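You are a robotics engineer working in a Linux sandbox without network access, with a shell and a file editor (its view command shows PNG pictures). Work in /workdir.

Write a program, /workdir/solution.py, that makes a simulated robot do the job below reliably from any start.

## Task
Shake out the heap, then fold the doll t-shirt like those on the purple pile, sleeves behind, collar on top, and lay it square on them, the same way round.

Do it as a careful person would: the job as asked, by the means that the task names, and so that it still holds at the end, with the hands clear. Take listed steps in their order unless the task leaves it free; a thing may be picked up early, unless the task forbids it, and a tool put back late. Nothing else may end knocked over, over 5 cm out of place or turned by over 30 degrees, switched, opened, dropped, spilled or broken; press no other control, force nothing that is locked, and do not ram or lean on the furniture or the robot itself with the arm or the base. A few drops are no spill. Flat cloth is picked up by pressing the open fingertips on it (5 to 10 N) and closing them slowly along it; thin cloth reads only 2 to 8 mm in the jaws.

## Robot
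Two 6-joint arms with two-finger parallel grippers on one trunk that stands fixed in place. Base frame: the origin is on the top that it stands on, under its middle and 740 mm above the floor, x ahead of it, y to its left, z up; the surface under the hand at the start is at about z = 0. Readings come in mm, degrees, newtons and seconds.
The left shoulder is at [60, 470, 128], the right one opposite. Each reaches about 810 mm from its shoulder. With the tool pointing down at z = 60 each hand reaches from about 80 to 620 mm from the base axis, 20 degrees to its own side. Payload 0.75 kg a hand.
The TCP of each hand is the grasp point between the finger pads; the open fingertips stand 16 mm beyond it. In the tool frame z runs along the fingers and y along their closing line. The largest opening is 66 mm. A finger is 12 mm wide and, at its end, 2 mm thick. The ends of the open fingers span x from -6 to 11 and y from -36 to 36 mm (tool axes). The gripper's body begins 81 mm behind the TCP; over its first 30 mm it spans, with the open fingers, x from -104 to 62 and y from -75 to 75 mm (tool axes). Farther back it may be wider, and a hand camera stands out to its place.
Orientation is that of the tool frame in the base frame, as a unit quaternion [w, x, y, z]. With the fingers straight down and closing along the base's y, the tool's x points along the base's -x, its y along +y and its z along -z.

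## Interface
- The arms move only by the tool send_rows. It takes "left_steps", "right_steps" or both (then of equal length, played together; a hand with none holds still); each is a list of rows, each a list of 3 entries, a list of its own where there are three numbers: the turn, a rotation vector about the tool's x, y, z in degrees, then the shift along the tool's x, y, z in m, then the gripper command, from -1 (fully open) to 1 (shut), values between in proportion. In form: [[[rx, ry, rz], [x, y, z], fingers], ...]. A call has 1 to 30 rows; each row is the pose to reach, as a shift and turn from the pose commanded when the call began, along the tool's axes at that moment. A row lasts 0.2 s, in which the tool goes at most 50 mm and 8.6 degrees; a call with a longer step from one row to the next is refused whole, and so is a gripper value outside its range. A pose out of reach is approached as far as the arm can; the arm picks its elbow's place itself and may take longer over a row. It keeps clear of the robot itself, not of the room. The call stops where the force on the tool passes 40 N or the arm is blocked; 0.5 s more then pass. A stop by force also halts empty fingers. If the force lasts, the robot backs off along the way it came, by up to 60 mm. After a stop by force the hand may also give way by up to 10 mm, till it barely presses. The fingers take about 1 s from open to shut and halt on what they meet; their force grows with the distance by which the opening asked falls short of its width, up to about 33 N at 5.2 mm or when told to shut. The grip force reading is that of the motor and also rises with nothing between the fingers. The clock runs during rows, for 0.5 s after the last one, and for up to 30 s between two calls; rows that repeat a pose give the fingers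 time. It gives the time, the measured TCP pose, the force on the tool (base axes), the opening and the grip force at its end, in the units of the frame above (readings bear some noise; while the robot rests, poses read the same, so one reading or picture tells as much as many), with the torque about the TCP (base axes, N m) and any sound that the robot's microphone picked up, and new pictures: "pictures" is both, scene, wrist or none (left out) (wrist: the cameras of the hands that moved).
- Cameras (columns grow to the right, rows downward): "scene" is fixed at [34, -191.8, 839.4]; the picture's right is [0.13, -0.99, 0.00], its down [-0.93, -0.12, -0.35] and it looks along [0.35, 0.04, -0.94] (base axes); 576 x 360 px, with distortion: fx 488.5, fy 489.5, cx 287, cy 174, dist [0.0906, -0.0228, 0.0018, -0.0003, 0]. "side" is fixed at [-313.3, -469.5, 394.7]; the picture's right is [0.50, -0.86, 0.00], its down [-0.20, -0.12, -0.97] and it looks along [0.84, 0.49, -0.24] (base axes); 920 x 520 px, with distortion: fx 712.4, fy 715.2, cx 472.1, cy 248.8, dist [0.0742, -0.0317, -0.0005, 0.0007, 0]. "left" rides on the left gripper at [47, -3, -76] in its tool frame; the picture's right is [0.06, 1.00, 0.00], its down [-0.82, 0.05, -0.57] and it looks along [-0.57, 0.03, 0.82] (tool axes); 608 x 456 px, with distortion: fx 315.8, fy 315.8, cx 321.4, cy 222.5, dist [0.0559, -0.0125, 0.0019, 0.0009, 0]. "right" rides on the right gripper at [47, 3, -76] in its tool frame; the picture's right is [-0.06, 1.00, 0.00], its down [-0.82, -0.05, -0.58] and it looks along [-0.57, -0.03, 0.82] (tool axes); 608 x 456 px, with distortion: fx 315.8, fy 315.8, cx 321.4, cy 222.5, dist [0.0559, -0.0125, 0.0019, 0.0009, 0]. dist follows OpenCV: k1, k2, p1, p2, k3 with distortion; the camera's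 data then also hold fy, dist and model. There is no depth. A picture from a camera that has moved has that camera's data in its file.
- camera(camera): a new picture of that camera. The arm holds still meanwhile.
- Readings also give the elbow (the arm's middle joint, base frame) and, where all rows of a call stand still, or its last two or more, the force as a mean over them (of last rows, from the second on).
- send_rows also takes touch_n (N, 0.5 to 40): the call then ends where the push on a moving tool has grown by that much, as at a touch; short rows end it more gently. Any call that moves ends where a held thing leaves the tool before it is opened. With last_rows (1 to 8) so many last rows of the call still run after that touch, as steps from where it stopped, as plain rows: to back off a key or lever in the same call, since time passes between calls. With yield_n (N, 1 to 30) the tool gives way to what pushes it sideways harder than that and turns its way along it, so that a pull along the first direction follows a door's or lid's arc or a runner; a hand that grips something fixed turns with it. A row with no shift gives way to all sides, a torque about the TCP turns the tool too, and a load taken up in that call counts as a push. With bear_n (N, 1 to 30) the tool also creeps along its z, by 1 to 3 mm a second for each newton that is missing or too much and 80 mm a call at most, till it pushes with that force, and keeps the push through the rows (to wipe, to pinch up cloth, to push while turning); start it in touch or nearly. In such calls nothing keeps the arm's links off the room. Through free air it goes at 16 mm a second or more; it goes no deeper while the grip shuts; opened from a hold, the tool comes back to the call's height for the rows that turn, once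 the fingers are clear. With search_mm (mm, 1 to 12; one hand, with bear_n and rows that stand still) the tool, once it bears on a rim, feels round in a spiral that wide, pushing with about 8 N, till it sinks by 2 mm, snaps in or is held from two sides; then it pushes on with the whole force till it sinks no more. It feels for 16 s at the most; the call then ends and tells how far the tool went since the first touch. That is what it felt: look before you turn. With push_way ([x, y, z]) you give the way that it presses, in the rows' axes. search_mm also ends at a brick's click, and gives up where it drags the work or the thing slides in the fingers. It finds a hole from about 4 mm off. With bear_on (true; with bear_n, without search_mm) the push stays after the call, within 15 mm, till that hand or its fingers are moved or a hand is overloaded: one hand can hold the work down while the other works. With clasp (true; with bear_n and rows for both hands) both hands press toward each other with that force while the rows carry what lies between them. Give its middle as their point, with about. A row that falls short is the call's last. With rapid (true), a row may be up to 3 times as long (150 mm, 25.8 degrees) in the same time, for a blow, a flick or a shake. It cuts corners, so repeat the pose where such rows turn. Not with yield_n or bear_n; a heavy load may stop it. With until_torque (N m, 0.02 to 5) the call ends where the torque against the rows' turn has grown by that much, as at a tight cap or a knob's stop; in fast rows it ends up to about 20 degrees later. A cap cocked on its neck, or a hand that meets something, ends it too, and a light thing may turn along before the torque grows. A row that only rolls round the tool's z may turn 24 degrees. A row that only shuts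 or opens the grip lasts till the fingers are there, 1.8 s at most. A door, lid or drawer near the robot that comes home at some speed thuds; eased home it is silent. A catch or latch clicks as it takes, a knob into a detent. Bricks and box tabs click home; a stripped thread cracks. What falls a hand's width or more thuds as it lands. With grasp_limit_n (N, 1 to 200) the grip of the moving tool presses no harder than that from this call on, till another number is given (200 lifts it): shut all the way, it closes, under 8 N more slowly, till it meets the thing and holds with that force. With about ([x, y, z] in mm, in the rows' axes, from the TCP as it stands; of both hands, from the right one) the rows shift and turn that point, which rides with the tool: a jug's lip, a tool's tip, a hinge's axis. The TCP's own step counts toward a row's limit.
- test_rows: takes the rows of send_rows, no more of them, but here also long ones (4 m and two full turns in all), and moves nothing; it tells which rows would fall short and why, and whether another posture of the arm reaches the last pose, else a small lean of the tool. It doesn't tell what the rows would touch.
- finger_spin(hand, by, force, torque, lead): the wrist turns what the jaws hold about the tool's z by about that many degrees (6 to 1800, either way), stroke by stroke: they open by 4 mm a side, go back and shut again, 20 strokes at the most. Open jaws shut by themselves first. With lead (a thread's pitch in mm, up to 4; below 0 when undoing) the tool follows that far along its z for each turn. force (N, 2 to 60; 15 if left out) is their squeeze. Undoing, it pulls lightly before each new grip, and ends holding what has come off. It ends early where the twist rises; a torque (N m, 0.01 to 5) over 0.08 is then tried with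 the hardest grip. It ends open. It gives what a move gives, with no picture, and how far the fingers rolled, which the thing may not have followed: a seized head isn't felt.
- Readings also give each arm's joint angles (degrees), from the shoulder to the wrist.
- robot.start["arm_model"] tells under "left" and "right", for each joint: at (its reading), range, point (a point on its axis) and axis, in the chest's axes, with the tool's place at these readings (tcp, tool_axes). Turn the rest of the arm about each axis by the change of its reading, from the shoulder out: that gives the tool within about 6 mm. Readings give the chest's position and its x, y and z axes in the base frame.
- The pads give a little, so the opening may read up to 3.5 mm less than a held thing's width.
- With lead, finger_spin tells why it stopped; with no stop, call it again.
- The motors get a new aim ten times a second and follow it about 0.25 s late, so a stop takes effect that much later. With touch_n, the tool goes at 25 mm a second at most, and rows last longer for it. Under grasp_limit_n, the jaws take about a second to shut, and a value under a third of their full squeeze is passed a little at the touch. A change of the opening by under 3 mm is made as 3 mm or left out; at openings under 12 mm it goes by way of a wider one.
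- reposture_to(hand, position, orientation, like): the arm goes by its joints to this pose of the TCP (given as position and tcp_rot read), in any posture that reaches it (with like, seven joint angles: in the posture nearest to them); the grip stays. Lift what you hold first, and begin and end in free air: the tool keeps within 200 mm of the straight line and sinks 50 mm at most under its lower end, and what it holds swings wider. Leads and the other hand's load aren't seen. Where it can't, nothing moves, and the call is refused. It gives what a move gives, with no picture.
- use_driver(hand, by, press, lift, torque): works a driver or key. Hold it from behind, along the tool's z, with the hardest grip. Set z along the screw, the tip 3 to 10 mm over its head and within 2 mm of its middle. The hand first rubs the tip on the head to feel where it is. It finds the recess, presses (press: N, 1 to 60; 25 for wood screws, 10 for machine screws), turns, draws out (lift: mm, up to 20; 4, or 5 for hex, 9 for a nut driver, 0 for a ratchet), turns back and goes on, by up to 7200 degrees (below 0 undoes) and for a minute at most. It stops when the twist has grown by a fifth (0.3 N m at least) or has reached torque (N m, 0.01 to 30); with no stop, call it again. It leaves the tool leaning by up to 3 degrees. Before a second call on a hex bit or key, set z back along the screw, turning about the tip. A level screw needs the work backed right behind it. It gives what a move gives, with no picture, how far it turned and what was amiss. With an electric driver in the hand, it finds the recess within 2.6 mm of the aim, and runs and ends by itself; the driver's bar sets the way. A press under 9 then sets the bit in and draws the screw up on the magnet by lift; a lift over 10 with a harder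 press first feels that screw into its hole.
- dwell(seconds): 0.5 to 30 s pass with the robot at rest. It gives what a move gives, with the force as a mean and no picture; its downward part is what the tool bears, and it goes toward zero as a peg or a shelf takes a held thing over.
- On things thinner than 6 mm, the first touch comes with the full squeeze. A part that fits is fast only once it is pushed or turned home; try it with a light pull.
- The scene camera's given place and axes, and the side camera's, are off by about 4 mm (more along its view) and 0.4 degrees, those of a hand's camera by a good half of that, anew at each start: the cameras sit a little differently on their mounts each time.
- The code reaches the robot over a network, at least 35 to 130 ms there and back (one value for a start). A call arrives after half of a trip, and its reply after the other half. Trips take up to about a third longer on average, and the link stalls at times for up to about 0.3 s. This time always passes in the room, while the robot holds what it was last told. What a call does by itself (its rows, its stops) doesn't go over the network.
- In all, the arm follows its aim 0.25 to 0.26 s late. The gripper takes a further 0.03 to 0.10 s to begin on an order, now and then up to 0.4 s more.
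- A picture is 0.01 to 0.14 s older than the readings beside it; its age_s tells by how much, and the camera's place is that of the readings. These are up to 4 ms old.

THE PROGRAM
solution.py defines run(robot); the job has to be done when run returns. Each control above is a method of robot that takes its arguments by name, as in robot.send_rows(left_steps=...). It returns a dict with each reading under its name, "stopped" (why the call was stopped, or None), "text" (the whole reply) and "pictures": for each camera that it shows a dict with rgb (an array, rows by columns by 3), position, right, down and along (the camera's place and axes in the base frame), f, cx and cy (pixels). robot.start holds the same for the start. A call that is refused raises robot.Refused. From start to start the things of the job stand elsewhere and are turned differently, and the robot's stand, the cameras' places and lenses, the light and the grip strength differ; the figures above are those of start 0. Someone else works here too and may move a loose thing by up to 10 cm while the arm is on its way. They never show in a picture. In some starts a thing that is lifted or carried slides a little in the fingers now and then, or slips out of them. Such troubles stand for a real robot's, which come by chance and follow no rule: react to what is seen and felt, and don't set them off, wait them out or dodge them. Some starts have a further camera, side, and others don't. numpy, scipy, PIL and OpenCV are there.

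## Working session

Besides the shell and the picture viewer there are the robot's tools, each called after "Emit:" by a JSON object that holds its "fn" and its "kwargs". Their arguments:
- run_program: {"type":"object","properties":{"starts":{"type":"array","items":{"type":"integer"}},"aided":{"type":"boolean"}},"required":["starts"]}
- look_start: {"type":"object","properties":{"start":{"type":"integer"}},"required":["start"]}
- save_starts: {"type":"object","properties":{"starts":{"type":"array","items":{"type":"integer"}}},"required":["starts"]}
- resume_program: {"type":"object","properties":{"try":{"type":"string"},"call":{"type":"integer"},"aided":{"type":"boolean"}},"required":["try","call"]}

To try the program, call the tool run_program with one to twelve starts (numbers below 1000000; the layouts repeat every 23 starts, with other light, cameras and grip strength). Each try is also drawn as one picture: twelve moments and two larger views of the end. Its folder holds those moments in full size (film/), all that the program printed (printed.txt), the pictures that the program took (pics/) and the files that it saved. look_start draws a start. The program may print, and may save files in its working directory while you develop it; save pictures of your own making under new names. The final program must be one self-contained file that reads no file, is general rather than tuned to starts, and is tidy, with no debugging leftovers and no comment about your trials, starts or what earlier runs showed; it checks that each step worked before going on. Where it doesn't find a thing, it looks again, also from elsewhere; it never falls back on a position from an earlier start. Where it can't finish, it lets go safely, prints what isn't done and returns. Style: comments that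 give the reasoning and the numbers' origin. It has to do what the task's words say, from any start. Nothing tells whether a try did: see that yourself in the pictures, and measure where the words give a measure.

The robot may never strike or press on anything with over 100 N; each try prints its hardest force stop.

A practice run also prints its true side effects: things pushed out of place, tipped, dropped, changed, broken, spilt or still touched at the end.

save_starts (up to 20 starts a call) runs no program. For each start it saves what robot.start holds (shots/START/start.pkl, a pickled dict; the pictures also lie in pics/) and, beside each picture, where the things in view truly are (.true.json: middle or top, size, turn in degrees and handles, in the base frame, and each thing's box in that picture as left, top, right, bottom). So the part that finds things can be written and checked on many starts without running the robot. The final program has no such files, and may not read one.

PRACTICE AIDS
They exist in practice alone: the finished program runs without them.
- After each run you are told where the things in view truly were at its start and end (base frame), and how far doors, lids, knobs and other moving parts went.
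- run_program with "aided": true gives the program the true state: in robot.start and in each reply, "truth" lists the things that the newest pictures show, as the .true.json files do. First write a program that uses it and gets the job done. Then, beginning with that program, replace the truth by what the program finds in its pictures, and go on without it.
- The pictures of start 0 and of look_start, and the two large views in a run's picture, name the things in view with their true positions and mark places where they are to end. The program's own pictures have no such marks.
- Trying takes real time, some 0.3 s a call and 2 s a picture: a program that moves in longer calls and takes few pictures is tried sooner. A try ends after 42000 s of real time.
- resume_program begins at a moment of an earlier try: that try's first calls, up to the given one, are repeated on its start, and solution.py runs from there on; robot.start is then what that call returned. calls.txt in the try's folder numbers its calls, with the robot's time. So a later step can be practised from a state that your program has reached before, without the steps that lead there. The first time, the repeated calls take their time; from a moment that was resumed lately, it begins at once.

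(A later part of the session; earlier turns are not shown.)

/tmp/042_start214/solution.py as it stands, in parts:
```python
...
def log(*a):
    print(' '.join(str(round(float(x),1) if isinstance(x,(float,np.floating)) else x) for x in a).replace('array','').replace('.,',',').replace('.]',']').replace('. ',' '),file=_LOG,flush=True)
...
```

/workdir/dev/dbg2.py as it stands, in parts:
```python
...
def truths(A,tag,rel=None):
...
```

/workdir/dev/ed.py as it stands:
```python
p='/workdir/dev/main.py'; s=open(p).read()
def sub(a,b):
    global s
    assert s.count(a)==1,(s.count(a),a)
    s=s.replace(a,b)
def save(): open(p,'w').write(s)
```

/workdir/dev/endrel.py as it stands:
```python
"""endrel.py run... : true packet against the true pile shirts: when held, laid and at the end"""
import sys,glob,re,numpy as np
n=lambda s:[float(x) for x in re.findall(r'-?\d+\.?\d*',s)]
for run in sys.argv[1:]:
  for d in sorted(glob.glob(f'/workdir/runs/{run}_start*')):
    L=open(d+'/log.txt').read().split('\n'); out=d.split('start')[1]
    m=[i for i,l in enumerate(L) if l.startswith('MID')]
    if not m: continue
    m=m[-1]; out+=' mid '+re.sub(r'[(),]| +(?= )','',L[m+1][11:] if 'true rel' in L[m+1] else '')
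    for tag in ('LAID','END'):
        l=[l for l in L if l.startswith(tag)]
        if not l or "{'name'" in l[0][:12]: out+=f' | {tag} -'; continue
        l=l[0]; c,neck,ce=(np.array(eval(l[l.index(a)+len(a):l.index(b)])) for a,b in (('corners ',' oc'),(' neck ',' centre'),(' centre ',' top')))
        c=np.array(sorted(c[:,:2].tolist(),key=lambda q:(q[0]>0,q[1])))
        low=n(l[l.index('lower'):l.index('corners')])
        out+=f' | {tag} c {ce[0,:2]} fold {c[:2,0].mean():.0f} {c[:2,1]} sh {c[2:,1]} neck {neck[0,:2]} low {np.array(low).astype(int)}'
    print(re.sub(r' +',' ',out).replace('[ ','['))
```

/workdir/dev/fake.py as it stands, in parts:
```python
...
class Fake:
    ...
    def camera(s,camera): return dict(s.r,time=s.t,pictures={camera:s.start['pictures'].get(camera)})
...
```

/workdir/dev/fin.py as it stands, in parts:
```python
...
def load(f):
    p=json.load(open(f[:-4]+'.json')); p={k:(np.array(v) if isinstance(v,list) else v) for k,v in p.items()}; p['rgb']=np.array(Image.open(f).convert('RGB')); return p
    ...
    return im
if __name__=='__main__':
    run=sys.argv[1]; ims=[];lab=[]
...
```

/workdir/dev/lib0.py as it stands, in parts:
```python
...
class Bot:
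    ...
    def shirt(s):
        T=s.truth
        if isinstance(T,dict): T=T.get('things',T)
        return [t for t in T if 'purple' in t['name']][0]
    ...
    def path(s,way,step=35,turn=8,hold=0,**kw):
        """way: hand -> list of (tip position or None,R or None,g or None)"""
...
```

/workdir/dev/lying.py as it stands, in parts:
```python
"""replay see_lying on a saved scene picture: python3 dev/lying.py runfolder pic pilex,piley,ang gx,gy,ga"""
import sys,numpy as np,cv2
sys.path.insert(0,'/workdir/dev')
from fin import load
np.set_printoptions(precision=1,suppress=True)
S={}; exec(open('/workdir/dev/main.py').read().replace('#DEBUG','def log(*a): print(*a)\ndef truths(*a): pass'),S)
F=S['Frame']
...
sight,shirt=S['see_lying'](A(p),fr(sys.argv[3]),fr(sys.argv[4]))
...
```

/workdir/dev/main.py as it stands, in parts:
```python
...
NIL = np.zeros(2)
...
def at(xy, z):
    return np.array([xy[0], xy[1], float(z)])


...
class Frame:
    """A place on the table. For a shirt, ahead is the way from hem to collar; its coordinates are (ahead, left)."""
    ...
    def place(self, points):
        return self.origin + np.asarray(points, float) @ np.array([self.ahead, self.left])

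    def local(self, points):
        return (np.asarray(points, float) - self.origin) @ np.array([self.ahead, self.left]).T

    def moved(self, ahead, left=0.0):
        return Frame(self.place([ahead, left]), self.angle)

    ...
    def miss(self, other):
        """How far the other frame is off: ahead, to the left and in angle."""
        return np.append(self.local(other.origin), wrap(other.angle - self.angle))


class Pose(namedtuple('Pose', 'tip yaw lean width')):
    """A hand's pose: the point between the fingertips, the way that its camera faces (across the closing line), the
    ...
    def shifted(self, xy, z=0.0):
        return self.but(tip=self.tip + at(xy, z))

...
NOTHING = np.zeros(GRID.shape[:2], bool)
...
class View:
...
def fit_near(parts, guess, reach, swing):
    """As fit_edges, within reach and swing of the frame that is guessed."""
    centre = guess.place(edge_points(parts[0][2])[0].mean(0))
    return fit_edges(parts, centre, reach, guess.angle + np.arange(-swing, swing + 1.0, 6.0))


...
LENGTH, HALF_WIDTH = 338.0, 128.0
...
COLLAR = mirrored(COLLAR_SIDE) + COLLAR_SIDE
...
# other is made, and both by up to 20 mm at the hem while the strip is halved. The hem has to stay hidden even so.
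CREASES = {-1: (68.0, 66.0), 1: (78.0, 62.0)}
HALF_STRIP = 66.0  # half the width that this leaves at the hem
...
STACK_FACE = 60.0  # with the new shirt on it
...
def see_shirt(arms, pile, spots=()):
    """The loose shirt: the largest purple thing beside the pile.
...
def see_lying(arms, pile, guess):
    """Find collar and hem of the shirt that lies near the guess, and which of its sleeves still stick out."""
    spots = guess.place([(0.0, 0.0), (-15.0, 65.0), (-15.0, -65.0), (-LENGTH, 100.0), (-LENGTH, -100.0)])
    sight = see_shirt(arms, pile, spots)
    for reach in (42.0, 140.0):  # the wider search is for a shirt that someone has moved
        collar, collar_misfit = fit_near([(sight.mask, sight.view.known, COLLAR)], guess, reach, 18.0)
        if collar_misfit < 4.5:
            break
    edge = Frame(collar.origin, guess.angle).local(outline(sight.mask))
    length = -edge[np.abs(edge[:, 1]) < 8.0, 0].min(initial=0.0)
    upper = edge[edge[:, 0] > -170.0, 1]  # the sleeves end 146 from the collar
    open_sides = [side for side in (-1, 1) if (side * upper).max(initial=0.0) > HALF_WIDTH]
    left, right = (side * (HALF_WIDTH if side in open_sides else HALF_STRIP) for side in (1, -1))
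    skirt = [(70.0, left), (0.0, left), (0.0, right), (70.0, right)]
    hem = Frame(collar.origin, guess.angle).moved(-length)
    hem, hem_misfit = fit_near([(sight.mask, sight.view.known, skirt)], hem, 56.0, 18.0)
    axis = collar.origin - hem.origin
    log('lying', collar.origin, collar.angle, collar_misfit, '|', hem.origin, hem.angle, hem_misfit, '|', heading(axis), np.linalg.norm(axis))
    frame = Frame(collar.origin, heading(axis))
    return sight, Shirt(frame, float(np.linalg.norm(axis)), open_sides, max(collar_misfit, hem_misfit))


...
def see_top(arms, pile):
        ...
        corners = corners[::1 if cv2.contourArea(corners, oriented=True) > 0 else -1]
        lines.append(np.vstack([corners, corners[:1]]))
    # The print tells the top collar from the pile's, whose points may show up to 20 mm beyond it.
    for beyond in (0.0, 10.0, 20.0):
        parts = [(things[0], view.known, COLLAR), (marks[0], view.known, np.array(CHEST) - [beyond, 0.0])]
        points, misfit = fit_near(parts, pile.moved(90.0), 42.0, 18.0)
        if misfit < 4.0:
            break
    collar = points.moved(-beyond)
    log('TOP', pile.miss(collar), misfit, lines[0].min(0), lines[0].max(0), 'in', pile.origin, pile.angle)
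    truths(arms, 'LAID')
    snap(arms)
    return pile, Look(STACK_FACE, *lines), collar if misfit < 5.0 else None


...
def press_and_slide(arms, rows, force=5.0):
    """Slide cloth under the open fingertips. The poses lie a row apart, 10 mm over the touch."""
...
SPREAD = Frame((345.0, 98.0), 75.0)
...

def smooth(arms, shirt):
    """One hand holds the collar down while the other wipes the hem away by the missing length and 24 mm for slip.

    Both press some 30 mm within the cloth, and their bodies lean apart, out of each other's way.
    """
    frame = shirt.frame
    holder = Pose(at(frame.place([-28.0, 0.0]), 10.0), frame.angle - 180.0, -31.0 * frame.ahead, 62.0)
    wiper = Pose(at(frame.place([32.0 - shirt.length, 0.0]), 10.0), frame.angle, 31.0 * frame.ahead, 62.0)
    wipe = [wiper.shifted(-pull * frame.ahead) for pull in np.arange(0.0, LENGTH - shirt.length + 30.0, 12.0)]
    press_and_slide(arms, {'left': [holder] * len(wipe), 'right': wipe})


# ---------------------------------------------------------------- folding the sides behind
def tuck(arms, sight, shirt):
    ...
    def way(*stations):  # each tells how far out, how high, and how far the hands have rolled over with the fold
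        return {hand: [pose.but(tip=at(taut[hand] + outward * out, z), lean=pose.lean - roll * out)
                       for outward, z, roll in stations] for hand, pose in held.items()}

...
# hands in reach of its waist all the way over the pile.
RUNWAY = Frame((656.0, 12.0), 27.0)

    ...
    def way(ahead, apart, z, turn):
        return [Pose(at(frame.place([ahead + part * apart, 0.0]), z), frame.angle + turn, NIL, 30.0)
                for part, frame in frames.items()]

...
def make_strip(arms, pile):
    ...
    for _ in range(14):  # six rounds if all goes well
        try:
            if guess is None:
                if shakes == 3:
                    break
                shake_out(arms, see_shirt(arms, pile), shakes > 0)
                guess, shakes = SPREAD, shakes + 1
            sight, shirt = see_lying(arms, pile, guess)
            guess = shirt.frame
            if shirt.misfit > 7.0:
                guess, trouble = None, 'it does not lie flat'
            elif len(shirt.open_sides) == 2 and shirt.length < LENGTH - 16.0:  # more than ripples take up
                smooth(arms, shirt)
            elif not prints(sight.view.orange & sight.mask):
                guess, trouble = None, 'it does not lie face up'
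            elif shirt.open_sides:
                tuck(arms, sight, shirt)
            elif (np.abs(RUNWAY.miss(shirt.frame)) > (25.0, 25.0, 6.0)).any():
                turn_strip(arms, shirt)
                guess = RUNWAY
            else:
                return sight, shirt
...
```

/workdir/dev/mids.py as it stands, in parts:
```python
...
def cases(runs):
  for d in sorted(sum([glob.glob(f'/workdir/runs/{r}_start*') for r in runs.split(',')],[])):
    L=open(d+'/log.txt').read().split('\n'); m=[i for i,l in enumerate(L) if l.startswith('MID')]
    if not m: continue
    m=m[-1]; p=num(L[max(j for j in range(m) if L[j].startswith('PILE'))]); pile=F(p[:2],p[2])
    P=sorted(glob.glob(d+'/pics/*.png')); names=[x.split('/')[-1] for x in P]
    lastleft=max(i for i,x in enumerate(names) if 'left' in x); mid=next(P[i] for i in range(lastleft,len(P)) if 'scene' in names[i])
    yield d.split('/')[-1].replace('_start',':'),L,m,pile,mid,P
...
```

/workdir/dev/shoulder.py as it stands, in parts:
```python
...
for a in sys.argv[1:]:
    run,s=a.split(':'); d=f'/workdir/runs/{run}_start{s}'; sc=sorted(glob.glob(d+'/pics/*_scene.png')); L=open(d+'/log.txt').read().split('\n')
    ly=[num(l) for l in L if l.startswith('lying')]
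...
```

```bash
cd /workdir; python3 dev/unroll.py 040 041 042 045 046 047 056; python3 dev/hemtrace.py 047 056 | tail -28; python3 dev/endrel.py 047 056 | sed 's/mid.*| END/END/'
```

```text
040 gap before 50±8 after 79±13 | left 43±18 right -36±10
    200:46>60(34,-25) 201:31>69(27,-42) 202:58>85(47,-38) 203:48>64(35,-29) 204:60>87(37,-50) 205:45>71(37,-33) 206:65>106(90,-16) 207:54>72(22,-51) 208:48>98(62,-36) 209:47>81(48,-33) 210:52>88(48,-41) 211:46>72(29,-43)
041 gap before 48±17 after 75±15 | left 42±9 right -34±10
    127:26>57(27,-30) 13:27>59(39,-20) 133:46>81(49,-32) 154:48>70(41,-29) 16:77>99(52,-46) 17:48>76(30,-46) 200:54>79(43,-36) 203:40>66(46,-20) 205:72>87(45,-42) 209:41>70(45,-25) 212:24>56(28,-28) 213:66>103(53,-50)
042 gap before 52±18 after 73±15 | left 39±20 right -34±15
    215:59>92(54,-38) 216:49>69(23,-46) 217:88>104(70,-34) 218:64>85(74,-11) 219:28>65(18,-47) 220:27>56(38,-19) 221:64>75(23,-52) 222:28>48(23,-26) 223:61>62(47,-15) 224:45>69(40,-29) 225:64>73(15,-59)
045 gap before 37±9 after 67±16 | left 35±14 right -31±18
    134:42>76(38,-38) 15:36>78(63,-15) 152:54>75(17,-58) 153:25>51(44,-8) 159:31>37(17,-19) 209:27>46(40,-7) 224:32>74(36,-39) 228:32>60(44,-16) 232:55>92(46,-46) 241:41>81(21,-60) 25:33>61(20,-41)
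046 gap before 46±19 after 72±26 | left 30±19 right -42±19
    134:62>84(25,-59) 15:35>64(16,-49) 153:12>37(11,-27) 159:47>73(48,-25) 205:51>93(63,-31) 222:27>43(-1,-44) 228:33>66(53,-13) 240:24>29(14,-15) 241:54>64(21,-43) 252:79>119(47,-72) 255:69>103(37,-66) 256:58>88(24,-64)
047 gap before 31±13 after 67±24 | left 28±18 right -39±19
    134:37>61(12,-49) 15:40>75(37,-37) 153:19>40(-9,-50) 159:22>50(28,-22) 205:27>57(58,2) 222:6>47(29,-18) 228:26>52(15,-37) 240:39>73(29,-43) 241:23>61(16,-45) 252:56>134(59,-75) 255:29>70(32,-38) 256:47>87(25,-62)
056 gap before 34±9 after 63±16 | left 28±7 right -35±15
    10:42>67(24,-43) 13:15>38(21,-18) 134:40>65(21,-44) 17:30>47(15,-32) 255:32>50(35,-15) 256:35>67(29,-38) 300:38>62(25,-37) 302:22>48(33,-16) 303:47>101(30,-72) 307:26>67(36,-32) 309:42>74(36,-38)
047 134 pinch R 67 L 61 | gap 236 136 38 37 | w 3.7 4.1 | flapR 50 flapL 49
047 15 pinch R 69 L 62 | gap 248 163 52 40 | w 4.0 4.3 | flapR 43 flapL 55
047 153 pinch R 66 L 61 | gap 242 141 19 19 | w 4.8 4.5 | flapR 51 flapL 61
047 159 pinch R 67 L 62 | gap 257 149 22 22 | w 4.2 3.3 | flapR 54 flapL 64
047 205 pinch R 64 L 62 | gap 260 138 26 27 | w 4.9 3.4 | flapR 61 flapL 56
047 222 pinch R 66 L 62 | gap 242 146 4 6 | w 4.4 5.1 | flapR 48 flapL 71
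047 228 pinch R 67 L 62 | gap 252 146 28 26 | w 3.9 4.3 | flapR 53 flapL 59
047 240 pinch R 66 L 61 | gap 260 157 31 39 | w 4.0 5.0 | flapR 52 flapL 63
047 241 pinch R 65 L 62 | gap 259 125 22 23 | w 4.6 4.6 | flapR 67 flapL 52
047 252 pinch R 66 L 61 | gap 226 131 51 56 | w 4.3 5.5 | flapR 48 flapL 40
047 255 pinch R 66 L 63 | gap 241 144 28 29 | w 3.7 4.1 | flapR 49 flapL 58
047 256 pinch R 65 L 62 | gap 253 154 47 47 | w 4.6 3.8 | flapR 49 flapL 54
056 10 pinch R 66 L 63 | gap 258 151 38 42 | w 4.0 2.8 | flapR 54 flapL 57
056 13 pinch R 66 L 62 | gap 256 139 16 15 | w 3.5 4.1 | flapR 58 flapL 62
056 134 pinch R 66 L 61 | gap 257 144 36 40 | w 5.1 4.8 | flapR 57 flapL 54
056 17 pinch R 68 L 62 | gap 238 137 26 30 | w 2.7 5.3 | flapR 51 flapL 56
056 255 pinch R 66 L 63 | gap 251 144 26 32 | w 4.8 4.8 | flapR 53 flapL 59
056 256 pinch R 66 L 63 | gap 260 144 29 35 | w 4.1 4.6 | flapR 58 flapL 58
056 300 pinch R 65 L 63 | gap 260 143 32 38 | w 3.1 3.3 | flapR 58 flapL 56
056 302 pinch R 66 L 61 | gap 255 132 17 22 | w 4.0 4.2 | flapR 61 flapL 58
056 303 pinch R 66 L 63 | gap 259 150 47 47 | w 4.4 4.4 | flapR 54 flapL 52
056 307 pinch R 66 L 60 | gap 256 132 23 26 | w 4.1 3.8 | flapR 62 flapL 54
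056 309 pinch R 65 L 61 | gap 259 137 38 42 | w 4.0 4.0 | flapR 61 flapL 49
[ 66.1  61.9 251.5 142.7  30.2  32.1   4.1   4.3] [ 1.   0.8  9.2  8.8 11.7 11.5  0.6  0.7]
flap R 54.4 5.7 -0.61 0.11 flap L 56.3 5.9 0.21 -0.07 turn 1.9 4.1
134 END c [-10 -10] fold -86 [-83 60] sh [-81 79] neck [81 5] low [0 3 1]
15 END c [-9 -6] fold -83 [-68 63] sh [-80 64] neck [82 -9] low [-1 0 1]
153 END c [-13 -1] fold -86 [-63 63] sh [-82 74] neck [78 -9] low [0 0 0]
159 END c [-15 -6] fold -88 [-67 74] sh [-92 69] neck [79 -13] low [-2 -8 2]
205 END c [-13 7] fold -88 [-75 63] sh [-69 90] neck [81 3] low [-7 -4 4]
222 END c [-10 0] fold -89 [-66 64] sh [-89 75] neck [84 -8] low [4 4 -1]
228 END c [-12 -6] fold -90 [-63 62] sh [-84 73] neck [77 -5] low [-2 -10 1]
240 END c [-24 -3] fold -98 [-64 69] sh [-89 65] neck [68 -10] low [-4 -8 0]
241 END c [-3 -5] fold -82 [-71 64] sh [-83 81] neck [91 -7] low [3 -12 13]
252 END c [-11 -12] fold -88 [-83 61] sh [-90 79] neck [87 -2] low [-2 -6 -1]
255 END c [-18 -5] fold -98 [-74 66] sh [-85 83] neck [75 -1] low [2 5 2]
256 END c [-16 -5] fold -98 [-61 71] sh [-100 78] neck [82 -1] low [-4 3 -6]
10 END c [-21 -10] fold -94 [-73 73] sh [-87 67] neck [77 -10] low [-1 -8 0]
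13 END c [-9 4] fold -85 [-68 68] sh [-66 90] neck [88 -1] low [3 12 4]
134 END c [-9 -14] fold -85 [-77 55] sh [-86 80] neck [86 -3] low [1 3 0]
17 END c [-16 -2] fold -90 [-63 77] sh [-82 77] neck [77 -10] low [1 -8 -2]
255 END c [-17 6] fold -91 [-73 63] sh [-67 81] neck [79 -1] low [-1 4 2]
256 END c [-24 -5] fold -101 [-71 73] sh [-86 62] neck [72 -13] low [6 6 -3]
300 END c [-16 -4] fold -92 [-67 74] sh [-87 73] neck [76 -11] low [-5 -7 -2]
302 END c [-17 5] fold -95 [-57 70] sh [-78 77] neck [75 -7] low [4 10 -3]
303 END c [-13 -15] fold -90 [-79 68] sh [-97 82] neck [78 -3] low [1 -9 -2]
307 END c [-16 -4] fold -94 [-64 66] sh [-78 67] neck [77 -14] low [-3 -8 2]
309 END c [-19 -5] fold -96 [-73 69] sh [-88 75] neck [73 -1] low [0 -9 -1]
```

```bash
cd /workdir; cat > dev/bias.py <<'E'
import sys,glob,re,numpy as np
n=lambda s:[float(x) for x in re.findall(r'-?\d+\.?\d*',s)]
np.set_printoptions(precision=0,suppress=True,linewidth=200)
R=[]
for run in sys.argv[1:]:
  for d in sorted(glob.glob(f'/workdir/runs/{run}_start*')):
    L=open(d+'/log.txt').read().split('\n')
    def last(t): 
        l=[l for l in L if l.startswith(t)]; return l
    try:
        st=n(last('STEER')[-1]); tops=[n(l) for l in last('TOP')]; over=n(last('OVER')[-1])[0]
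        def T(l):
            c,neck,ce=(np.array(eval(l[l.index(a)+len(a):l.index(b)])) for a,b in (('corners ',' oc'),(' neck ',' centre'),(' centre ',' top')))
            c=np.array(sorted(c[:,:2].tolist(),key=lambda q:(q[0]>0,q[1]))); return c,neck[0],ce[0],n(l)[:3]
        c,neck,ce,p=T(last('END')[0])
        m=[i for i,l in enumerate(L) if l.startswith('MID')][-1]; rel=n(L[m+1])[:3] if 'true rel' in L[m+1] else [np.nan]*3
    except Exception as e: continue
    R.append([int(d.split('start')[1]),*rel,st[1],st[4],tops[0][1],over,tops[-1][1],tops[-1][2],tops[-1][5],tops[-1][7],neck[1],c[2,1],c[3,1],c[0,1],c[1,1],c[:2,0].mean(),neck[0]])
R=np.array(R); print('  n relA relL relT steerL swing top0L over topL topT rimR rimL | neckL shR shL foldR foldL foldA neckA')
for r in R: print(' '.join('%4.0f'%x for x in r))
print(' '.join('%4.0f'%x for x in np.nanmean(R,0))); print(' '.join('%4.0f'%x for x in np.nanstd(R,0)))
E
python3 dev/bias.py 046 047 056
```

```text
  n relA relL relT steerL swing top0L over topL topT rimR rimL | neckL shR shL foldR foldL foldA neckA
 134  -12   -5   -4    0   -0   -2  -10    7    3  -94   82    9  -93   82  -80   57  -86   84
  15    2   -3    0  -15    4    2    3    2   -2  -86   78  -10  -76   73  -59   74  -82   80
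 153    4    3    0    2   -1   -0    0   -0   -1  -82   80   -2  -83   72  -64   66  -82   84
 159   -8    2   -1  -26    7   -7  -10   -9    0  -90   87  -11  -92   79  -73   71  -80   91
 205   -2   -0    1    0   -0   -1   -8    8    0  -92   98    5 -100   78  -73   71  -86   87
 222   -3    3    0   -7    2  -23  -18   -9   -4  -82   80  -13  -82   67  -64   66  -89   80
 228   -0    3    1  -26    7  -14  -23    6    5  -78   94   -4  -84   71  -70   68  -79   92
 240   -8    4    1  -13    3   -3   -2   -3    0  -80   81  -13  -84   67  -79   65  -91   69
 252   -9    1   -0  -27    7  -41  -37  -27   -2 -110   77  -64 -130   25 -100   50  -68   93
 255    2   -1    2   19   -5    3   -5    3    1  -93   90    5  -65   83  -76   70  -99   77
 256   -3    9   -0   20   -5    3   -3    3   -3  -92   82    0  -83   74  -71   71  -98   76
 134  -12   -7   -4    1   -0  -36  -31   14    7  -95   81    5  -81   79  -83   60  -86   81
  15   -3   -5   -3  -33    8   -1   -4   -1    2  -87   71   -9  -80   64  -68   63  -83   82
 153    3    1   -0   -3    1   -2   -2   -2    0  -84   78   -9  -82   74  -63   63  -86   78
 159   -7    0    0  -14    4    6   -2    6    4  -90   80  -13  -92   69  -67   74  -88   79
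 205   -2    0    0  -25    6   -6  -14   11    7  -73   98    3  -69   90  -75   63  -88   81
 222  -27    3   -2  -40    8   -4   -7   -4   -1  -86   84   -8  -89   75  -66   64  -89   84
 228    1    3    1   -1    0    4    3    4    2  -85   80   -5  -84   73  -63   62  -90   77
 240   -8    3    1   -7    2    5    4    5    2  -86   81  -10  -89   65  -64   69  -98   68
 241    4   -2   -2  -14    4  -22  -19   -5    1  -90   80   -7  -83   81  -71   64  -82   91
 252   -8   -0    0  -13    3   -5  -14   -1    1  -99   84   -2  -90   79  -83   61  -88   87
 255   -3    1   -0   -2    0    8    0    8    3  -87   91   -1  -85   83  -74   66  -98   75
 256  -19   11    1   39   -8    0   -8    6   -2  -94   86   -1 -100   78  -61   71  -98   82
  10   -2    3    1  -17    4    2    1    2    3  -85   81  -10  -87   67  -73   73  -94   77
  13  -12   -8   -2  -32    8  -15  -23   11    5  -74   99   -1  -66   90  -68   68  -85   88
 134  -14   -3   -2  -21    5  -17  -16  -21   -6  -89   82   -3  -86   80  -77   55  -85   86
  17    1    0    1   -1    0    7    6    7    2  -83   83  -10  -82   77  -63   77  -90   77
 255   -7   -2   -2  -13    3   -6   -6   -6   -1  -78   84   -1  -67   81  -73   63  -91   79
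 256   -5   10    1    7   -2   12   10    1    0  -84   81  -13  -86   62  -71   73 -101   72
 300   -1    4    1    7   -2   11    9   -6   -2  -85   84  -11  -87   73  -67   74  -92   76
 302    7    3    1   13   -3   -3   -3   -3    0  -72   82   -7  -78   77  -57   70  -95   75
 303    6    3    5    7   -2    4   -7   -0    0 -100   86   -3  -97   82  -79   68  -90   78
 307    6    1    2  -29    7  -12  -12  -10   -1  -79   85  -14  -78   67  -64   66  -94   77
 309   -4  -13   -0  -15    4    6    5    6    2  -84   78   -1  -88   75  -73   69  -96   73
 197   -4    1   -0   -8    2   -4   -7    0    1  -87   84   -7  -85   74  -71   67  -89   80
  91    7    5    2   17    4   12   11    8    3    8    6   12   11   11    8    6    7    6
```

```bash
cd /workdir; cat > dev/bias2.py <<'E'
import sys,glob,re,ast,numpy as np
n=lambda s:[float(x) for x in re.findall(r'-?\d+\.?\d*',s)]
R=[]
for run in sys.argv[1:]:
  for d in sorted(glob.glob(f'/workdir/runs/{run}_start*')):
    L=open(d+'/log.txt').read().split('\n')
    try:
        la=[l for l in L if l.startswith('LAID')][-1]; en=[l for l in L if l.startswith('END')][0]; top=n([l for l in L if l.startswith('TOP')][-1])
        def T(l):
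            c,neck,ce=(np.array(eval(l[l.index(a)+len(a):l.index(b)])) for a,b in (('corners ',' oc'),(' neck ',' centre'),(' centre ',' top')))
            c=np.array(sorted(c[:,:2].tolist(),key=lambda q:(q[0]>0,q[1]))); return [neck[0,1],ce[0,1],c[2,1],c[3,1],c[0,1],c[1,1]],n(l)[:3]
        e,_=T(en)
        if "{'name'" in la[:12]: continue
        a,p=T(la)
    except Exception as ex: continue
    ang=np.radians(top[-1]); left=np.array([-np.sin(ang),np.cos(ang)])
    R.append([int(d.split('start')[1]),top[1],(np.array(p[:2])-top[-3:-1])@left,p[2]-top[-1],*a,*e])
R=np.array(R); print('  n topL trueL trueT | LAID neck ce shR shL fR fL | END neck ce shR shL fR fL')
for r in R: print(' '.join('%4.0f'%x for x in r))
print(' '.join('%4.0f'%x for x in np.nanmedian(R,0))); print(' '.join('%4.0f'%x for x in np.nanstd(R,0)))
E
python3 dev/bias2.py 042 045 046 047 056 | tail -42
```

```text
  n topL trueL trueT | LAID neck ce shR shL fR fL | END neck ce shR shL fR fL
 241   -5   -2   -1   -7   -5  -89   83  -69   64   -7   -5  -83   81  -71   64
 241   -5   -2   -1   -7   -5  -89   83  -69   64   -7   -5  -83   81  -71   64
   0    0    0    0    0    0    0    0    0    0    0    0    0    0    0    0
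```

```bash
cd /workdir; cat > dev/bias2.py <<'E'
import sys,glob,re,ast,numpy as np
n=lambda s:[float(x) for x in re.findall(r'-?\d+\.?\d*',s)]
R=[]
for run in sys.argv[1:]:
  for d in sorted(glob.glob(f'/workdir/runs/{run}_start*')):
    L=open(d+'/log.txt').read().split('\n')
    try:
        la=[l for l in L if l.startswith('LAID')][-1]; en=[l for l in L if l.startswith('END')][0]; top=n([l for l in L if l.startswith('TOP')][-1])
        def T(l):
            c,neck,ce=(np.array(eval(l[l.index(a)+len(a):l.index(b)])) for a,b in (('corners ',' oc'),(' neck ',' centre'),(' centre ',' top')))
            c=np.array(sorted(c[:,:2].tolist(),key=lambda q:(q[0]>0,q[1]))); return [neck[0,1],ce[0,1],c[2,1],c[3,1],c[0,1],c[1,1]]
        e=T(en); t=ast.literal_eval(la[la.index('{'):]) 
        ang=np.radians(top[-1]); Rm=np.array([[np.cos(ang),np.sin(ang)],[-np.sin(ang),np.cos(ang)]]); loc=lambda q:(np.array(q)[...,:2]-top[-3:-1])@Rm.T
        c=np.array(sorted(loc(t['corners']).tolist(),key=lambda q:(q[0]>0,q[1]))); a=[loc(t['neck'])[1],loc(t['centre'])[1],c[2,1],c[3,1],c[0,1],c[1,1]]
        m=[i for i,l in enumerate(L) if l.startswith('MID')][-1]; rel=n(L[m+1])[:3]
    except Exception as ex: continue
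    R.append([int(d.split('start')[1]),top[1],rel[1],rel[2],*a,*e])
R=np.array(R); print('  n topL trueL trueT | LAID(seen frame) neck ce shR shL fR fL | END neck ce shR shL fR fL',len(R))
print(' '.join('%5.1f'%x for x in np.nanmedian(R,0))); print(' '.join('%5.1f'%x for x in np.nanstd(R,0)))
print('neck true - seen',np.median(R[:,4]-R[:,1]),np.std(R[:,4]-R[:,1]),'END - (LAID - pile)',np.median(R[:,10]-(R[:,4]-R[:,2]-1.4*R[:,3])),np.std(R[:,10]-(R[:,4]-R[:,2]-1.4*R[:,3])))
E
python3 dev/bias2.py 042 045 046 047 056 | tail -42
```

```text
  n topL trueL trueT | LAID(seen frame) neck ce shR shL fR fL | END neck ce shR shL fR fL 54
220.5   1.0   1.0   0.0  -5.3  -3.2 -81.9  74.6 -71.1  64.6  -5.0  -5.5 -84.0  75.0 -73.0  66.0
 81.3   8.2   4.8   2.3   7.7   7.4   9.9  10.5   8.6  11.1  10.4   7.2  11.8  10.2   7.9   9.4
neck true - seen -3.5056812532089188 7.526542772254652 END - (LAID - pile) -0.4724372193839521 6.642432000982123
```

```bash
cd /workdir; cat > /tmp/e61.py <<'E'
exec(open('/workdir/dev/ed.py').read())
sub('''    sight = see_shirt(arms, pile, spots)
    for reach in (42.0, 140.0):  # the wider search is for a shirt that someone has moved
        collar, collar_misfit = fit_near([(sight.mask, sight.view.known, COLLAR)], guess, reach, 18.0)
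''','''    sight, everywhere = see_shirt(arms, pile, spots), ~NOTHING  # the mask is whole, so all its borders are edges
    for reach in (42.0, 140.0):  # the wider search is for a shirt that has been moved
        collar, collar_misfit = fit_near([(sight.mask, everywhere, COLLAR)], guess, reach, 18.0)
''')
sub("fit_near([(sight.mask, sight.view.known, skirt)], hem, 56.0, 18.0)","fit_near([(sight.mask, everywhere, skirt)], hem, 56.0, 18.0)")
save()
E
python3 /tmp/e61.py; cat > dev/lyall.py <<'E'
"""replay see_lying (current main) over dev logs and compare with what was logged"""
import sys,glob,re,numpy as np
from multiprocessing import Pool
sys.path.insert(0,'/workdir/dev')
from fin import load
num=lambda s:[float(x) for x in re.findall(r'-?\d+\.?\d*',s)]
OUT=[]
S={'OUT':OUT}; exec(open('/workdir/dev/main.py').read().replace('#DEBUG','def log(*a): OUT.append(a)\ndef truths(*a): pass'),S)
F=S['Frame']; S['park']=S['fill_in']=lambda *a,**k:None
class A:
    def __init__(s,p): s.p=p
    def picture(s,c): return s.p
def one(d):
    try: L=open(d+'/log.txt').read().split('\n')
    except: return []
    if any(l.startswith((' fill','TROUBLE','HALT')) for l in L): return []
    ly=[num(l) for l in L if l.startswith('lying')]; sc=sorted(glob.glob(d+'/pics/*_scene.png'))
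    if len(ly)!=5: return []
    p=num([l for l in L if l.startswith('PILE [')][0]); pile=F(p[:2],p[2]); R=[]
    for k in range(5):
        g=S['SPREAD'] if k==0 else S['RUNWAY'] if k==4 else F(ly[k-1][:2],ly[k-1][8])
        try: sight,sh=S['see_lying'](A(load(sc[k+3])),pile,g)
        except Exception as e: continue
        o=OUT[-1]; old=F(ly[k][:2],ly[k][8])
        R.append((d.split('/')[-1],k,*old.miss(sh.frame),sh.length-ly[k][9],ly[k][3],o[3],ly[k][7],o[7],len(sh.open_sides)))
    return R
if __name__=='__main__':
    ds=[d for r in sys.argv[1:] for d in sorted(glob.glob(f'/workdir/runs/{r}_start*'))]
    R=[x for r in Pool(8).map(one,ds) for x in r]; np.set_printoptions(precision=1,suppress=True,linewidth=200)
    print('dA dL dT dLen colOld colNew hemOld hemNew open')
    for k in range(5):
        r=np.array([x[2:] for x in R if x[1]==k]); print(k,len(r))
        for q in (0,50,100): print('  ',q,np.percentile(r,q,axis=0))
    for x in R:
        if abs(x[2])>6 or abs(x[3])>6 or abs(x[4])>1.5 or x[7]>4 or x[9]>5.5: print(x[:2],np.array(x[2:]))
E
nproc; time python3 dev/lyall.py 042 043 045 046 047 048 056; for p in 069 073; do python3 dev/lying.py 060_start316 ${p}_scene 350,-420,0 656,12,27; done;  python3 dev/lying.py 060_start319 035_scene 380,-385,-20 330,-20,68;  python3 dev/lying.py 060_start319 075_scene 380,-385,-20 656,12,27
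```

```text
2
dA dL dT dLen colOld colNew hemOld hemNew open
0 51
   0 [-3.3 -9.2 -3.2 -5.3  1.6  0.8  1.8  0.9  2. ]
   50 [-1.9 -1.2 -0.3 -2.9  2.3  1.1  2.5  1.2  2. ]
   100 [-0.1 12.3  3.  -0.9  3.7  2.2  4.4  4.   2. ]
1 51
   0 [-3.8 -7.9 -1.4 -5.2  1.5  0.7  1.9  0.9  2. ]
   50 [-1.8 -0.5 -0.1 -3.   2.1  1.   2.4  1.5  2. ]
   100 [ 0.3  8.2  1.4 -0.9  3.4  2.5  4.2  3.6  2. ]
2 51
   0 [ -3.5 -10.2  -2.1 -11.    1.5   0.8   1.8   0.7   1. ]
   50 [-1.8  0.   0.2 -2.8  2.2  1.2  2.4  1.7  1. ]
   100 [-0.5  8.2  2.8 -0.9  3.9  2.7  5.   4.5  1. ]
3 51
   0 [-3.  -6.1 -1.2 -5.2  1.6  0.8  1.9  0.7  0. ]
   50 [-1.9 -0.2 -0.  -3.2  2.2  1.2  2.6  2.1  0. ]
   100 [1.2 4.5 0.9 0.2 3.1 1.8 4.9 4.6 0. ]
4 51
   0 [-4.3 -5.4 -2.3 -5.8  1.5  1.   1.8  0.8  0. ]
   50 [-1.8  1.   0.2 -3.1  2.7  1.6  2.7  1.8  0. ]
   100 [ 0.2  7.   1.5 -0.4  4.   2.8  4.8  4.2  0. ]
('042_start216', 1) [-2.2 -7.9 -1.4 -3.4  2.   0.8  2.2  2.   2. ]
('042_start219', 1) [-0.4 -7.  -1.  -2.6  2.2  0.8  3.6  2.6  2. ]
('042_start220', 0) [-1.6 -6.  -1.3 -2.9  1.9  1.4  2.1  1.   2. ]
('042_start222', 4) [-0.9  6.   0.9 -2.7  2.7  1.8  2.2  1.   0. ]
('042_start225', 4) [-2.3 -2.7 -2.3 -3.8  2.7  1.6  4.3  3.9  0. ]
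('043_start226', 0) [-2.2 -6.6 -1.3 -3.7  2.7  1.7  2.9  1.3  2. ]
('043_start227', 2) [ -2.2   7.2   2.8 -11.    2.1   1.7   3.1   3.3   1. ]
('043_start227', 4) [-1.6  7.   0.8 -2.   3.1  2.4  2.9  3.7  0. ]
('043_start230', 4) [-0.1 -4.2 -1.6 -1.3  3.2  2.3  2.8  3.4  0. ]
('043_start231', 0) [-2.6 -8.6 -2.6 -3.7  2.6  1.4  2.6  1.2  2. ]
('043_start231', 1) [-2.5  8.2  1.4 -3.1  2.2  0.9  2.3  1.1  2. ]
('043_start235', 2) [ -2.2 -10.2  -2.1  -3.5   2.9   1.6   3.6   2.5   1. ]
('043_start236', 1) [-1.8 -6.6 -0.9 -3.5  2.2  1.   2.2  1.2  2. ]
('043_start237', 4) [-1.8  5.9  1.5 -4.   3.   1.7  2.3  2.6  0. ]
('045_start134', 0) [-2.6 12.3  3.  -2.8  2.6  1.1  2.2  1.   2. ]
('046_start134', 2) [-2.3  7.1  1.4 -2.5  2.4  1.1  2.4  1.5  1. ]
('047_start134', 0) [-3.  -9.2 -2.2 -3.3  3.7  2.2  2.7  1.8  2. ]
('048_start302', 2) [-2.4  8.2  1.5 -3.3  2.2  1.2  2.   0.7  1. ]
('048_start302', 3) [-2.  -6.1 -0.6 -4.2  2.1  1.2  4.2  2.5  0. ]
('048_start309', 0) [-1.8 -4.5 -1.9 -2.7  3.5  2.1  3.2  2.2  2. ]
('056_start13', 0) [-1.5 -6.3 -1.7 -2.9  2.5  1.   2.7  1.1  2. ]
('056_start134', 0) [-1.4  5.3  1.6 -2.3  2.3  1.1  2.5  1.2  2. ]
('056_start17', 0) [-2.1 -7.3 -3.2 -3.1  2.7  1.2  3.5  3.1  2. ]
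lying [647.3  16.9] 30.0 2.6735844978919396 | [ 346.1 -143.1] 32.0 1.2783813741472032 | 27.97903881549697 341.0111193568662
[647.3  16.9] 27.979038815496978 (341.0111193568662, [], 2.6735844978919396) miss [-5.5  8.3  1. ]
lying [647.3  16.9] 30.0 2.704830664854783 | [ 346.1 -143.1] 32.0 1.315648048012345 | 27.978941362912213 341.0450633518376
[647.3  16.9] 27.978941362912224 (341.0450633518376, [], 2.704830664854783) miss [-5.5  8.3  1. ]
lying [344.1 -32.6] 67.0 1.121169163630559 | [ 187.7 -344. ] 63.0 6.305864034554897 | 63.327277609446135 348.5625178332665
[344.1 -32.6] 63.32727760944613 (348.5625178332665, [-1, 1], 6.305864034554897) miss [-298.1  101.9   36.3]
lying [646.6   5.9] 26.0 1.5976152878541212 | [ 331.9 -138.4] 25.0 4.430462770991856 | 24.637649982318578 346.1475095878804
[646.6   5.9] 24.637649982318578 (346.1475095878804, [], 4.430462770991856) miss [-11.2  -1.2  -2.4]
real	0m11.345s
user	0m18.026s
sys	0m2.785s
```

```bash
cd /workdir; cat > dev/lytrue.py <<'E'
"""old (logged) and new collar/hem fits against the truth, per-start camera offset removed"""
import sys,glob,re,ast,numpy as np
sys.path.insert(0,'/workdir/dev')
from lyall import *
def one(d):
    try: L=open(d+'/log.txt').read().split('\n')
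    except: return
    if any(l.startswith((' fill','TROUBLE','HALT')) for l in L): return
    idx=[i for i,l in enumerate(L) if l.startswith('lying')]; sc=sorted(glob.glob(d+'/pics/*_scene.png'))
    if len(idx)!=5: return
    p=num([l for l in L if l.startswith('PILE [')][0]); pile=F(p[:2],p[2]); R=[]; ly=[num(L[i]) for i in idx]
    for k in range(5):
        look=[l for l in L[:idx[k]] if l.startswith('LOOK oc')]
        if not look: return
        oc=np.array(ast.literal_eval(look[-1].split('oc ')[1].split(' neck')[0]))[:,:2]; neck=np.array(ast.literal_eval(look[-1].split('neck ')[1].split(' open')[0]))[:2]
        g=S['SPREAD'] if k==0 else S['RUNWAY'] if k==4 else F(ly[k-1][:2],ly[k-1][8])
        sight,sh=S['see_lying'](A(load(sc[k+3])),pile,g); o=OUT[-1]; T=F(neck,ly[k][8]); H=F(oc[:2].mean(0),ly[k][8])
        R.append([*T.local(ly[k][:2]),*T.local(o[1]),*H.local(ly[k][4:6]),*H.local(o[5])])
    return R
if __name__=='__main__':
    ds=[d for r in sys.argv[1:] for d in sorted(glob.glob(f'/workdir/runs/{r}_start*'))]
    R=np.array([r for r in Pool(2).map(one,ds) if r]); np.set_printoptions(precision=1,suppress=True,linewidth=200); print(R.shape)
    print('colOld(a,l) colNew hemOld hemNew'); print(R.mean(0)); print(R.std(0))
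    print('collar lateral between stages 0..3, std: old',(R[:,:4,1]-R[:,:4,1].mean(1,keepdims=True)).std(),'new',(R[:,:4,3]-R[:,:4,3].mean(1,keepdims=True)).std())
    print('stage1 collar - hem lateral std: old',(R[:,1,1]-R[:,1,5]).std(),'new',(R[:,1,3]-R[:,1,7]).std())
E
python3 dev/lytrue.py 038 039 040 041 042 045 046 047 056
```

```text
(78, 5, 8)
colOld(a,l) colNew hemOld hemNew
[[ 10.7   1.9   8.9   1.5  -3.6  -1.   -2.5  -0.8]
 [ 10.    1.1   8.4   1.   -4.9  -1.4  -3.4  -1.3]
 [ 10.8   1.2   9.    0.9  -3.5 -54.9  -2.4 -56.2]
 [ 10.8   1.7   9.1   1.6  -2.6   0.1  -1.5   0. ]
 [ 10.3   2.5   8.4   3.   -1.1   0.6   0.    1.1]]
[[4.7 5.2 4.7 5.5 5.2 5.1 5.2 5.2]
 [4.9 5.2 4.8 5.4 5.1 4.9 5.  5. ]
 [5.  6.4 4.8 6.1 5.  5.3 4.9 5.4]
 [4.8 5.4 4.7 5.9 5.2 5.2 5.1 6.4]
 [6.2 6.2 6.2 6.2 5.3 6.2 5.4 6.9]]
collar lateral between stages 0..3, std: old 2.1295801502885996 new 2.195882509490159
stage1 collar - hem lateral std: old 3.8080399956566553 new 3.6881859227328233
```

```bash
cd /workdir; cat > /tmp/e62.py <<'E'
exec(open('/workdir/dev/ed.py').read())
a=s.index('def smooth(arms, shirt):'); b=s.index('# ---------------------------------------------------------------- folding the sides behind')
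s=s[:a]+'''def strayed(shirt):
    """How far the shirt has come from its place toward the pile; 0 within the scatter of laying it down."""
    behind = shirt.frame.miss(SPREAD)[0]
    return behind if behind > 35.0 else 0.0


def smooth(arms, shirt):
    """One hand holds the collar down while the other wipes the hem away by the missing length and 24 mm for slip.

    Both press some 30 mm within the cloth, and their bodies lean apart, out of each other's way. If the hand misses
    the collar, the whole shirt strays; it is then pressed deeper and drawn back. Returns the collar's new frame.
    """
    frame, back = shirt.frame, strayed(shirt)
    depth, pull = 36.0 if back else 28.0, LENGTH - shirt.length + 24.0 - back
    holder = Pose(at(frame.place([-depth, 0.0]), 10.0), frame.angle - 180.0, -31.0 * frame.ahead, 62.0)
    wiper = Pose(at(frame.place([32.0 - shirt.length, 0.0]), 10.0), frame.angle, 31.0 * frame.ahead, 62.0)
    ways = np.linspace(NIL, frame.ahead, int(max(back, pull) / 12.0) + 2)
    press_and_slide(arms, {'left': [holder.shifted(back * way) for way in ways],
                           'right': [wiper.shifted(-pull * way) for way in ways]})
    return frame.moved(back)


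'''+s[b:]
sub('''            guess = shirt.frame
            if shirt.misfit > 7.0:
                guess, trouble = None, 'it does not lie flat'
            elif len(shirt.open_sides) == 2 and shirt.length < LENGTH - 16.0:  # more than ripples take up
                smooth(arms, shirt)
''','''            guess, pleated = shirt.frame, shirt.length < LENGTH - 16.0  # more than ripples take up
            if shirt.misfit > 7.0:
                guess, trouble = None, 'it does not lie flat'
            elif len(shirt.open_sides) == 2 and (pleated or strayed(shirt)):
                guess = smooth(arms, shirt)
''')
sub("CREASES = {-1: (68.0, 66.0), 1: (78.0, 62.0)}","CREASES = {-1: (70.0, 62.0), 1: (78.0, 62.0)}")
sub("RUNWAY = Frame((656.0, 12.0), 27.0)","RUNWAY = Frame((654.0, 11.0), 27.0)")
sub('''    collar = points.moved(-beyond)
''','''    # The collar lies 13 mm lower than the packet's face, and so a little farther from the camera than it shows.
    parallax = (points.origin - view.camera[:2]) * 13.0 / (view.camera[2] - STACK_FACE)
    collar = Frame(points.origin + parallax, points.angle).moved(-beyond)
''')
save()
E
python3 /tmp/e62.py; cat dev/dryall.sh; cat dev/dry.py | head -80
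```

```text
seq 0 22 | xargs -P 2 -n 12 python3 /workdir/dev/dry.py q 2>&1 | awk '/^==/{printf "\n%s %s:",$2,$3;next}{printf "|%s",$0}' | sed -E 's/ +/ /g; s/plan [0-9.]+ //g; s/, /,/g; s/ends \[[^|]*//; s/BROUGHT[^|]*/B/g; s/(\([0-9],[0-9-]+,[0-9-]+\)),\([^]]*\]/\1/g; s/[][]//g; s/\| /|/g' | cut -c1-260
"""dry.py n...: kinematic dry run of main.py with stubbed perception"""
import sys,time,io; sys.path.insert(0,'/workdir/dev')
from fake import *
F=S['Frame']; G=S['GRID']; real=dict(S)
def go(n,seed=0):
    S.update(real); rng=np.random.default_rng(n+1000*seed); buf=io.StringIO(); S['_LOG']=buf
    P=S['PILES'][n%23]; W=dict(pile=F(P[:2],P[2]),stage='heap',f=F((345+rng.normal(0,6),98+rng.normal(0,6)),75+rng.normal(0,3)),L=338)
    def poly():
        st=W['stage']
        if st in('pleat','flat'): return [(a if a>-200 else -W['L'],b) for a,b in FULL]
        strip=[(-9,18),(0,41),(-22,78),(-338,75)]
        return S['mirrored'](half if st=='x' else strip)+(half if st=='one' else strip)
    class V:
        def __init__(s,mask,h):
            s.cloth=s.purple=mask; s.wood=~mask; s.known=s.inside=np.ones_like(mask); s.orange=mask; s.height=h; s.camera=np.array([34,-190,840.])
    def see_shirt(arms,pile,spots=(),height=5.):
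        if W['stage']=='heap':
            S['park'](arms); v=S['View'](arms.picture('scene'),3.,hidden=S['footprint'](pile,20.)); return S['Sight'](v,S['purple_things'](v)[0])
        S['park'](arms); m=shape(W['f'],poly()); return S['Sight'](V(m,height),m)
    def after(name,fn):
        def w(*a,**k):
            r=real[name](*a,**k); fn(r,*a); return r
        S[name]=w
    after('shake_out',lambda *a:W.update(stage='pleat',L=240))
    after('smooth',lambda *a:W.update(stage='flat',L=334))
    after('tuck',lambda r,arms,sight,shirt:W.update(stage='one' if len(shirt.open_sides)==2 else 'two'))
    def slid(r,arms,rows,*a):
        if W['stage']=='two': R=S['RUNWAY']; W['f']=F(R.origin+rng.normal(0,6,2),R.angle+rng.normal(0,2))
    after('press_and_slide',slid)
    def pushed(r,arms,pile,shift,turn,top):
        way=S['unit'](pile.angle+np.degrees(np.angle(shift))); p=W['pile']
        r=S['pushed'](F(p.origin+way*((pile.origin-p.origin)@way),pile.angle),shift,turn); W['pile']=F(r.origin+rng.normal(0,3,2),r.angle+rng.normal(0,2))
    after('push',pushed)
    def see_pile(arms,look,guess=None,hidden=None):
        S['park'](arms,aloft=True); return W['pile']
    S['waist_marks']=lambda view,waist,side: real['waist_marks'](view,waist,side)*[0,1]+[8,0] if isinstance(view,V) else np.array([8,side*75.-W['f'].local(waist.origin)[1]])+rng.normal(0,4,2)
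    S.update(see_top=lambda arms,pile:(S['park'](arms,aloft=True),(W['pile'],S['PILE']._replace(face=60.,rim=np.array(S['PILE'].rim)),F(pile.place([88,rng.normal(0,9)]),pile.angle)))[1],see_shirt=see_shirt,see_pile=see_pile,offset_between=lambda *a:(rng.normal(0,4,2),1.0))
    r=Fake(n); t=time.process_time(); S['run'](r)
    return r.t,time.process_time()-t,buf.getvalue()
if __name__=='__main__':
    for n in map(int,sys.argv[2:]):
        t,c,L=go(n); print('==',n,round(t),'s cpu',round(c))
        print(L if sys.argv[1]=='v' else '\n'.join(l for l in L.split('\n') if any(k in l for k in('NEAR','ROOM','STRAIN','ROLL','HALT','BROUGHT',' roll','plan'))))
```

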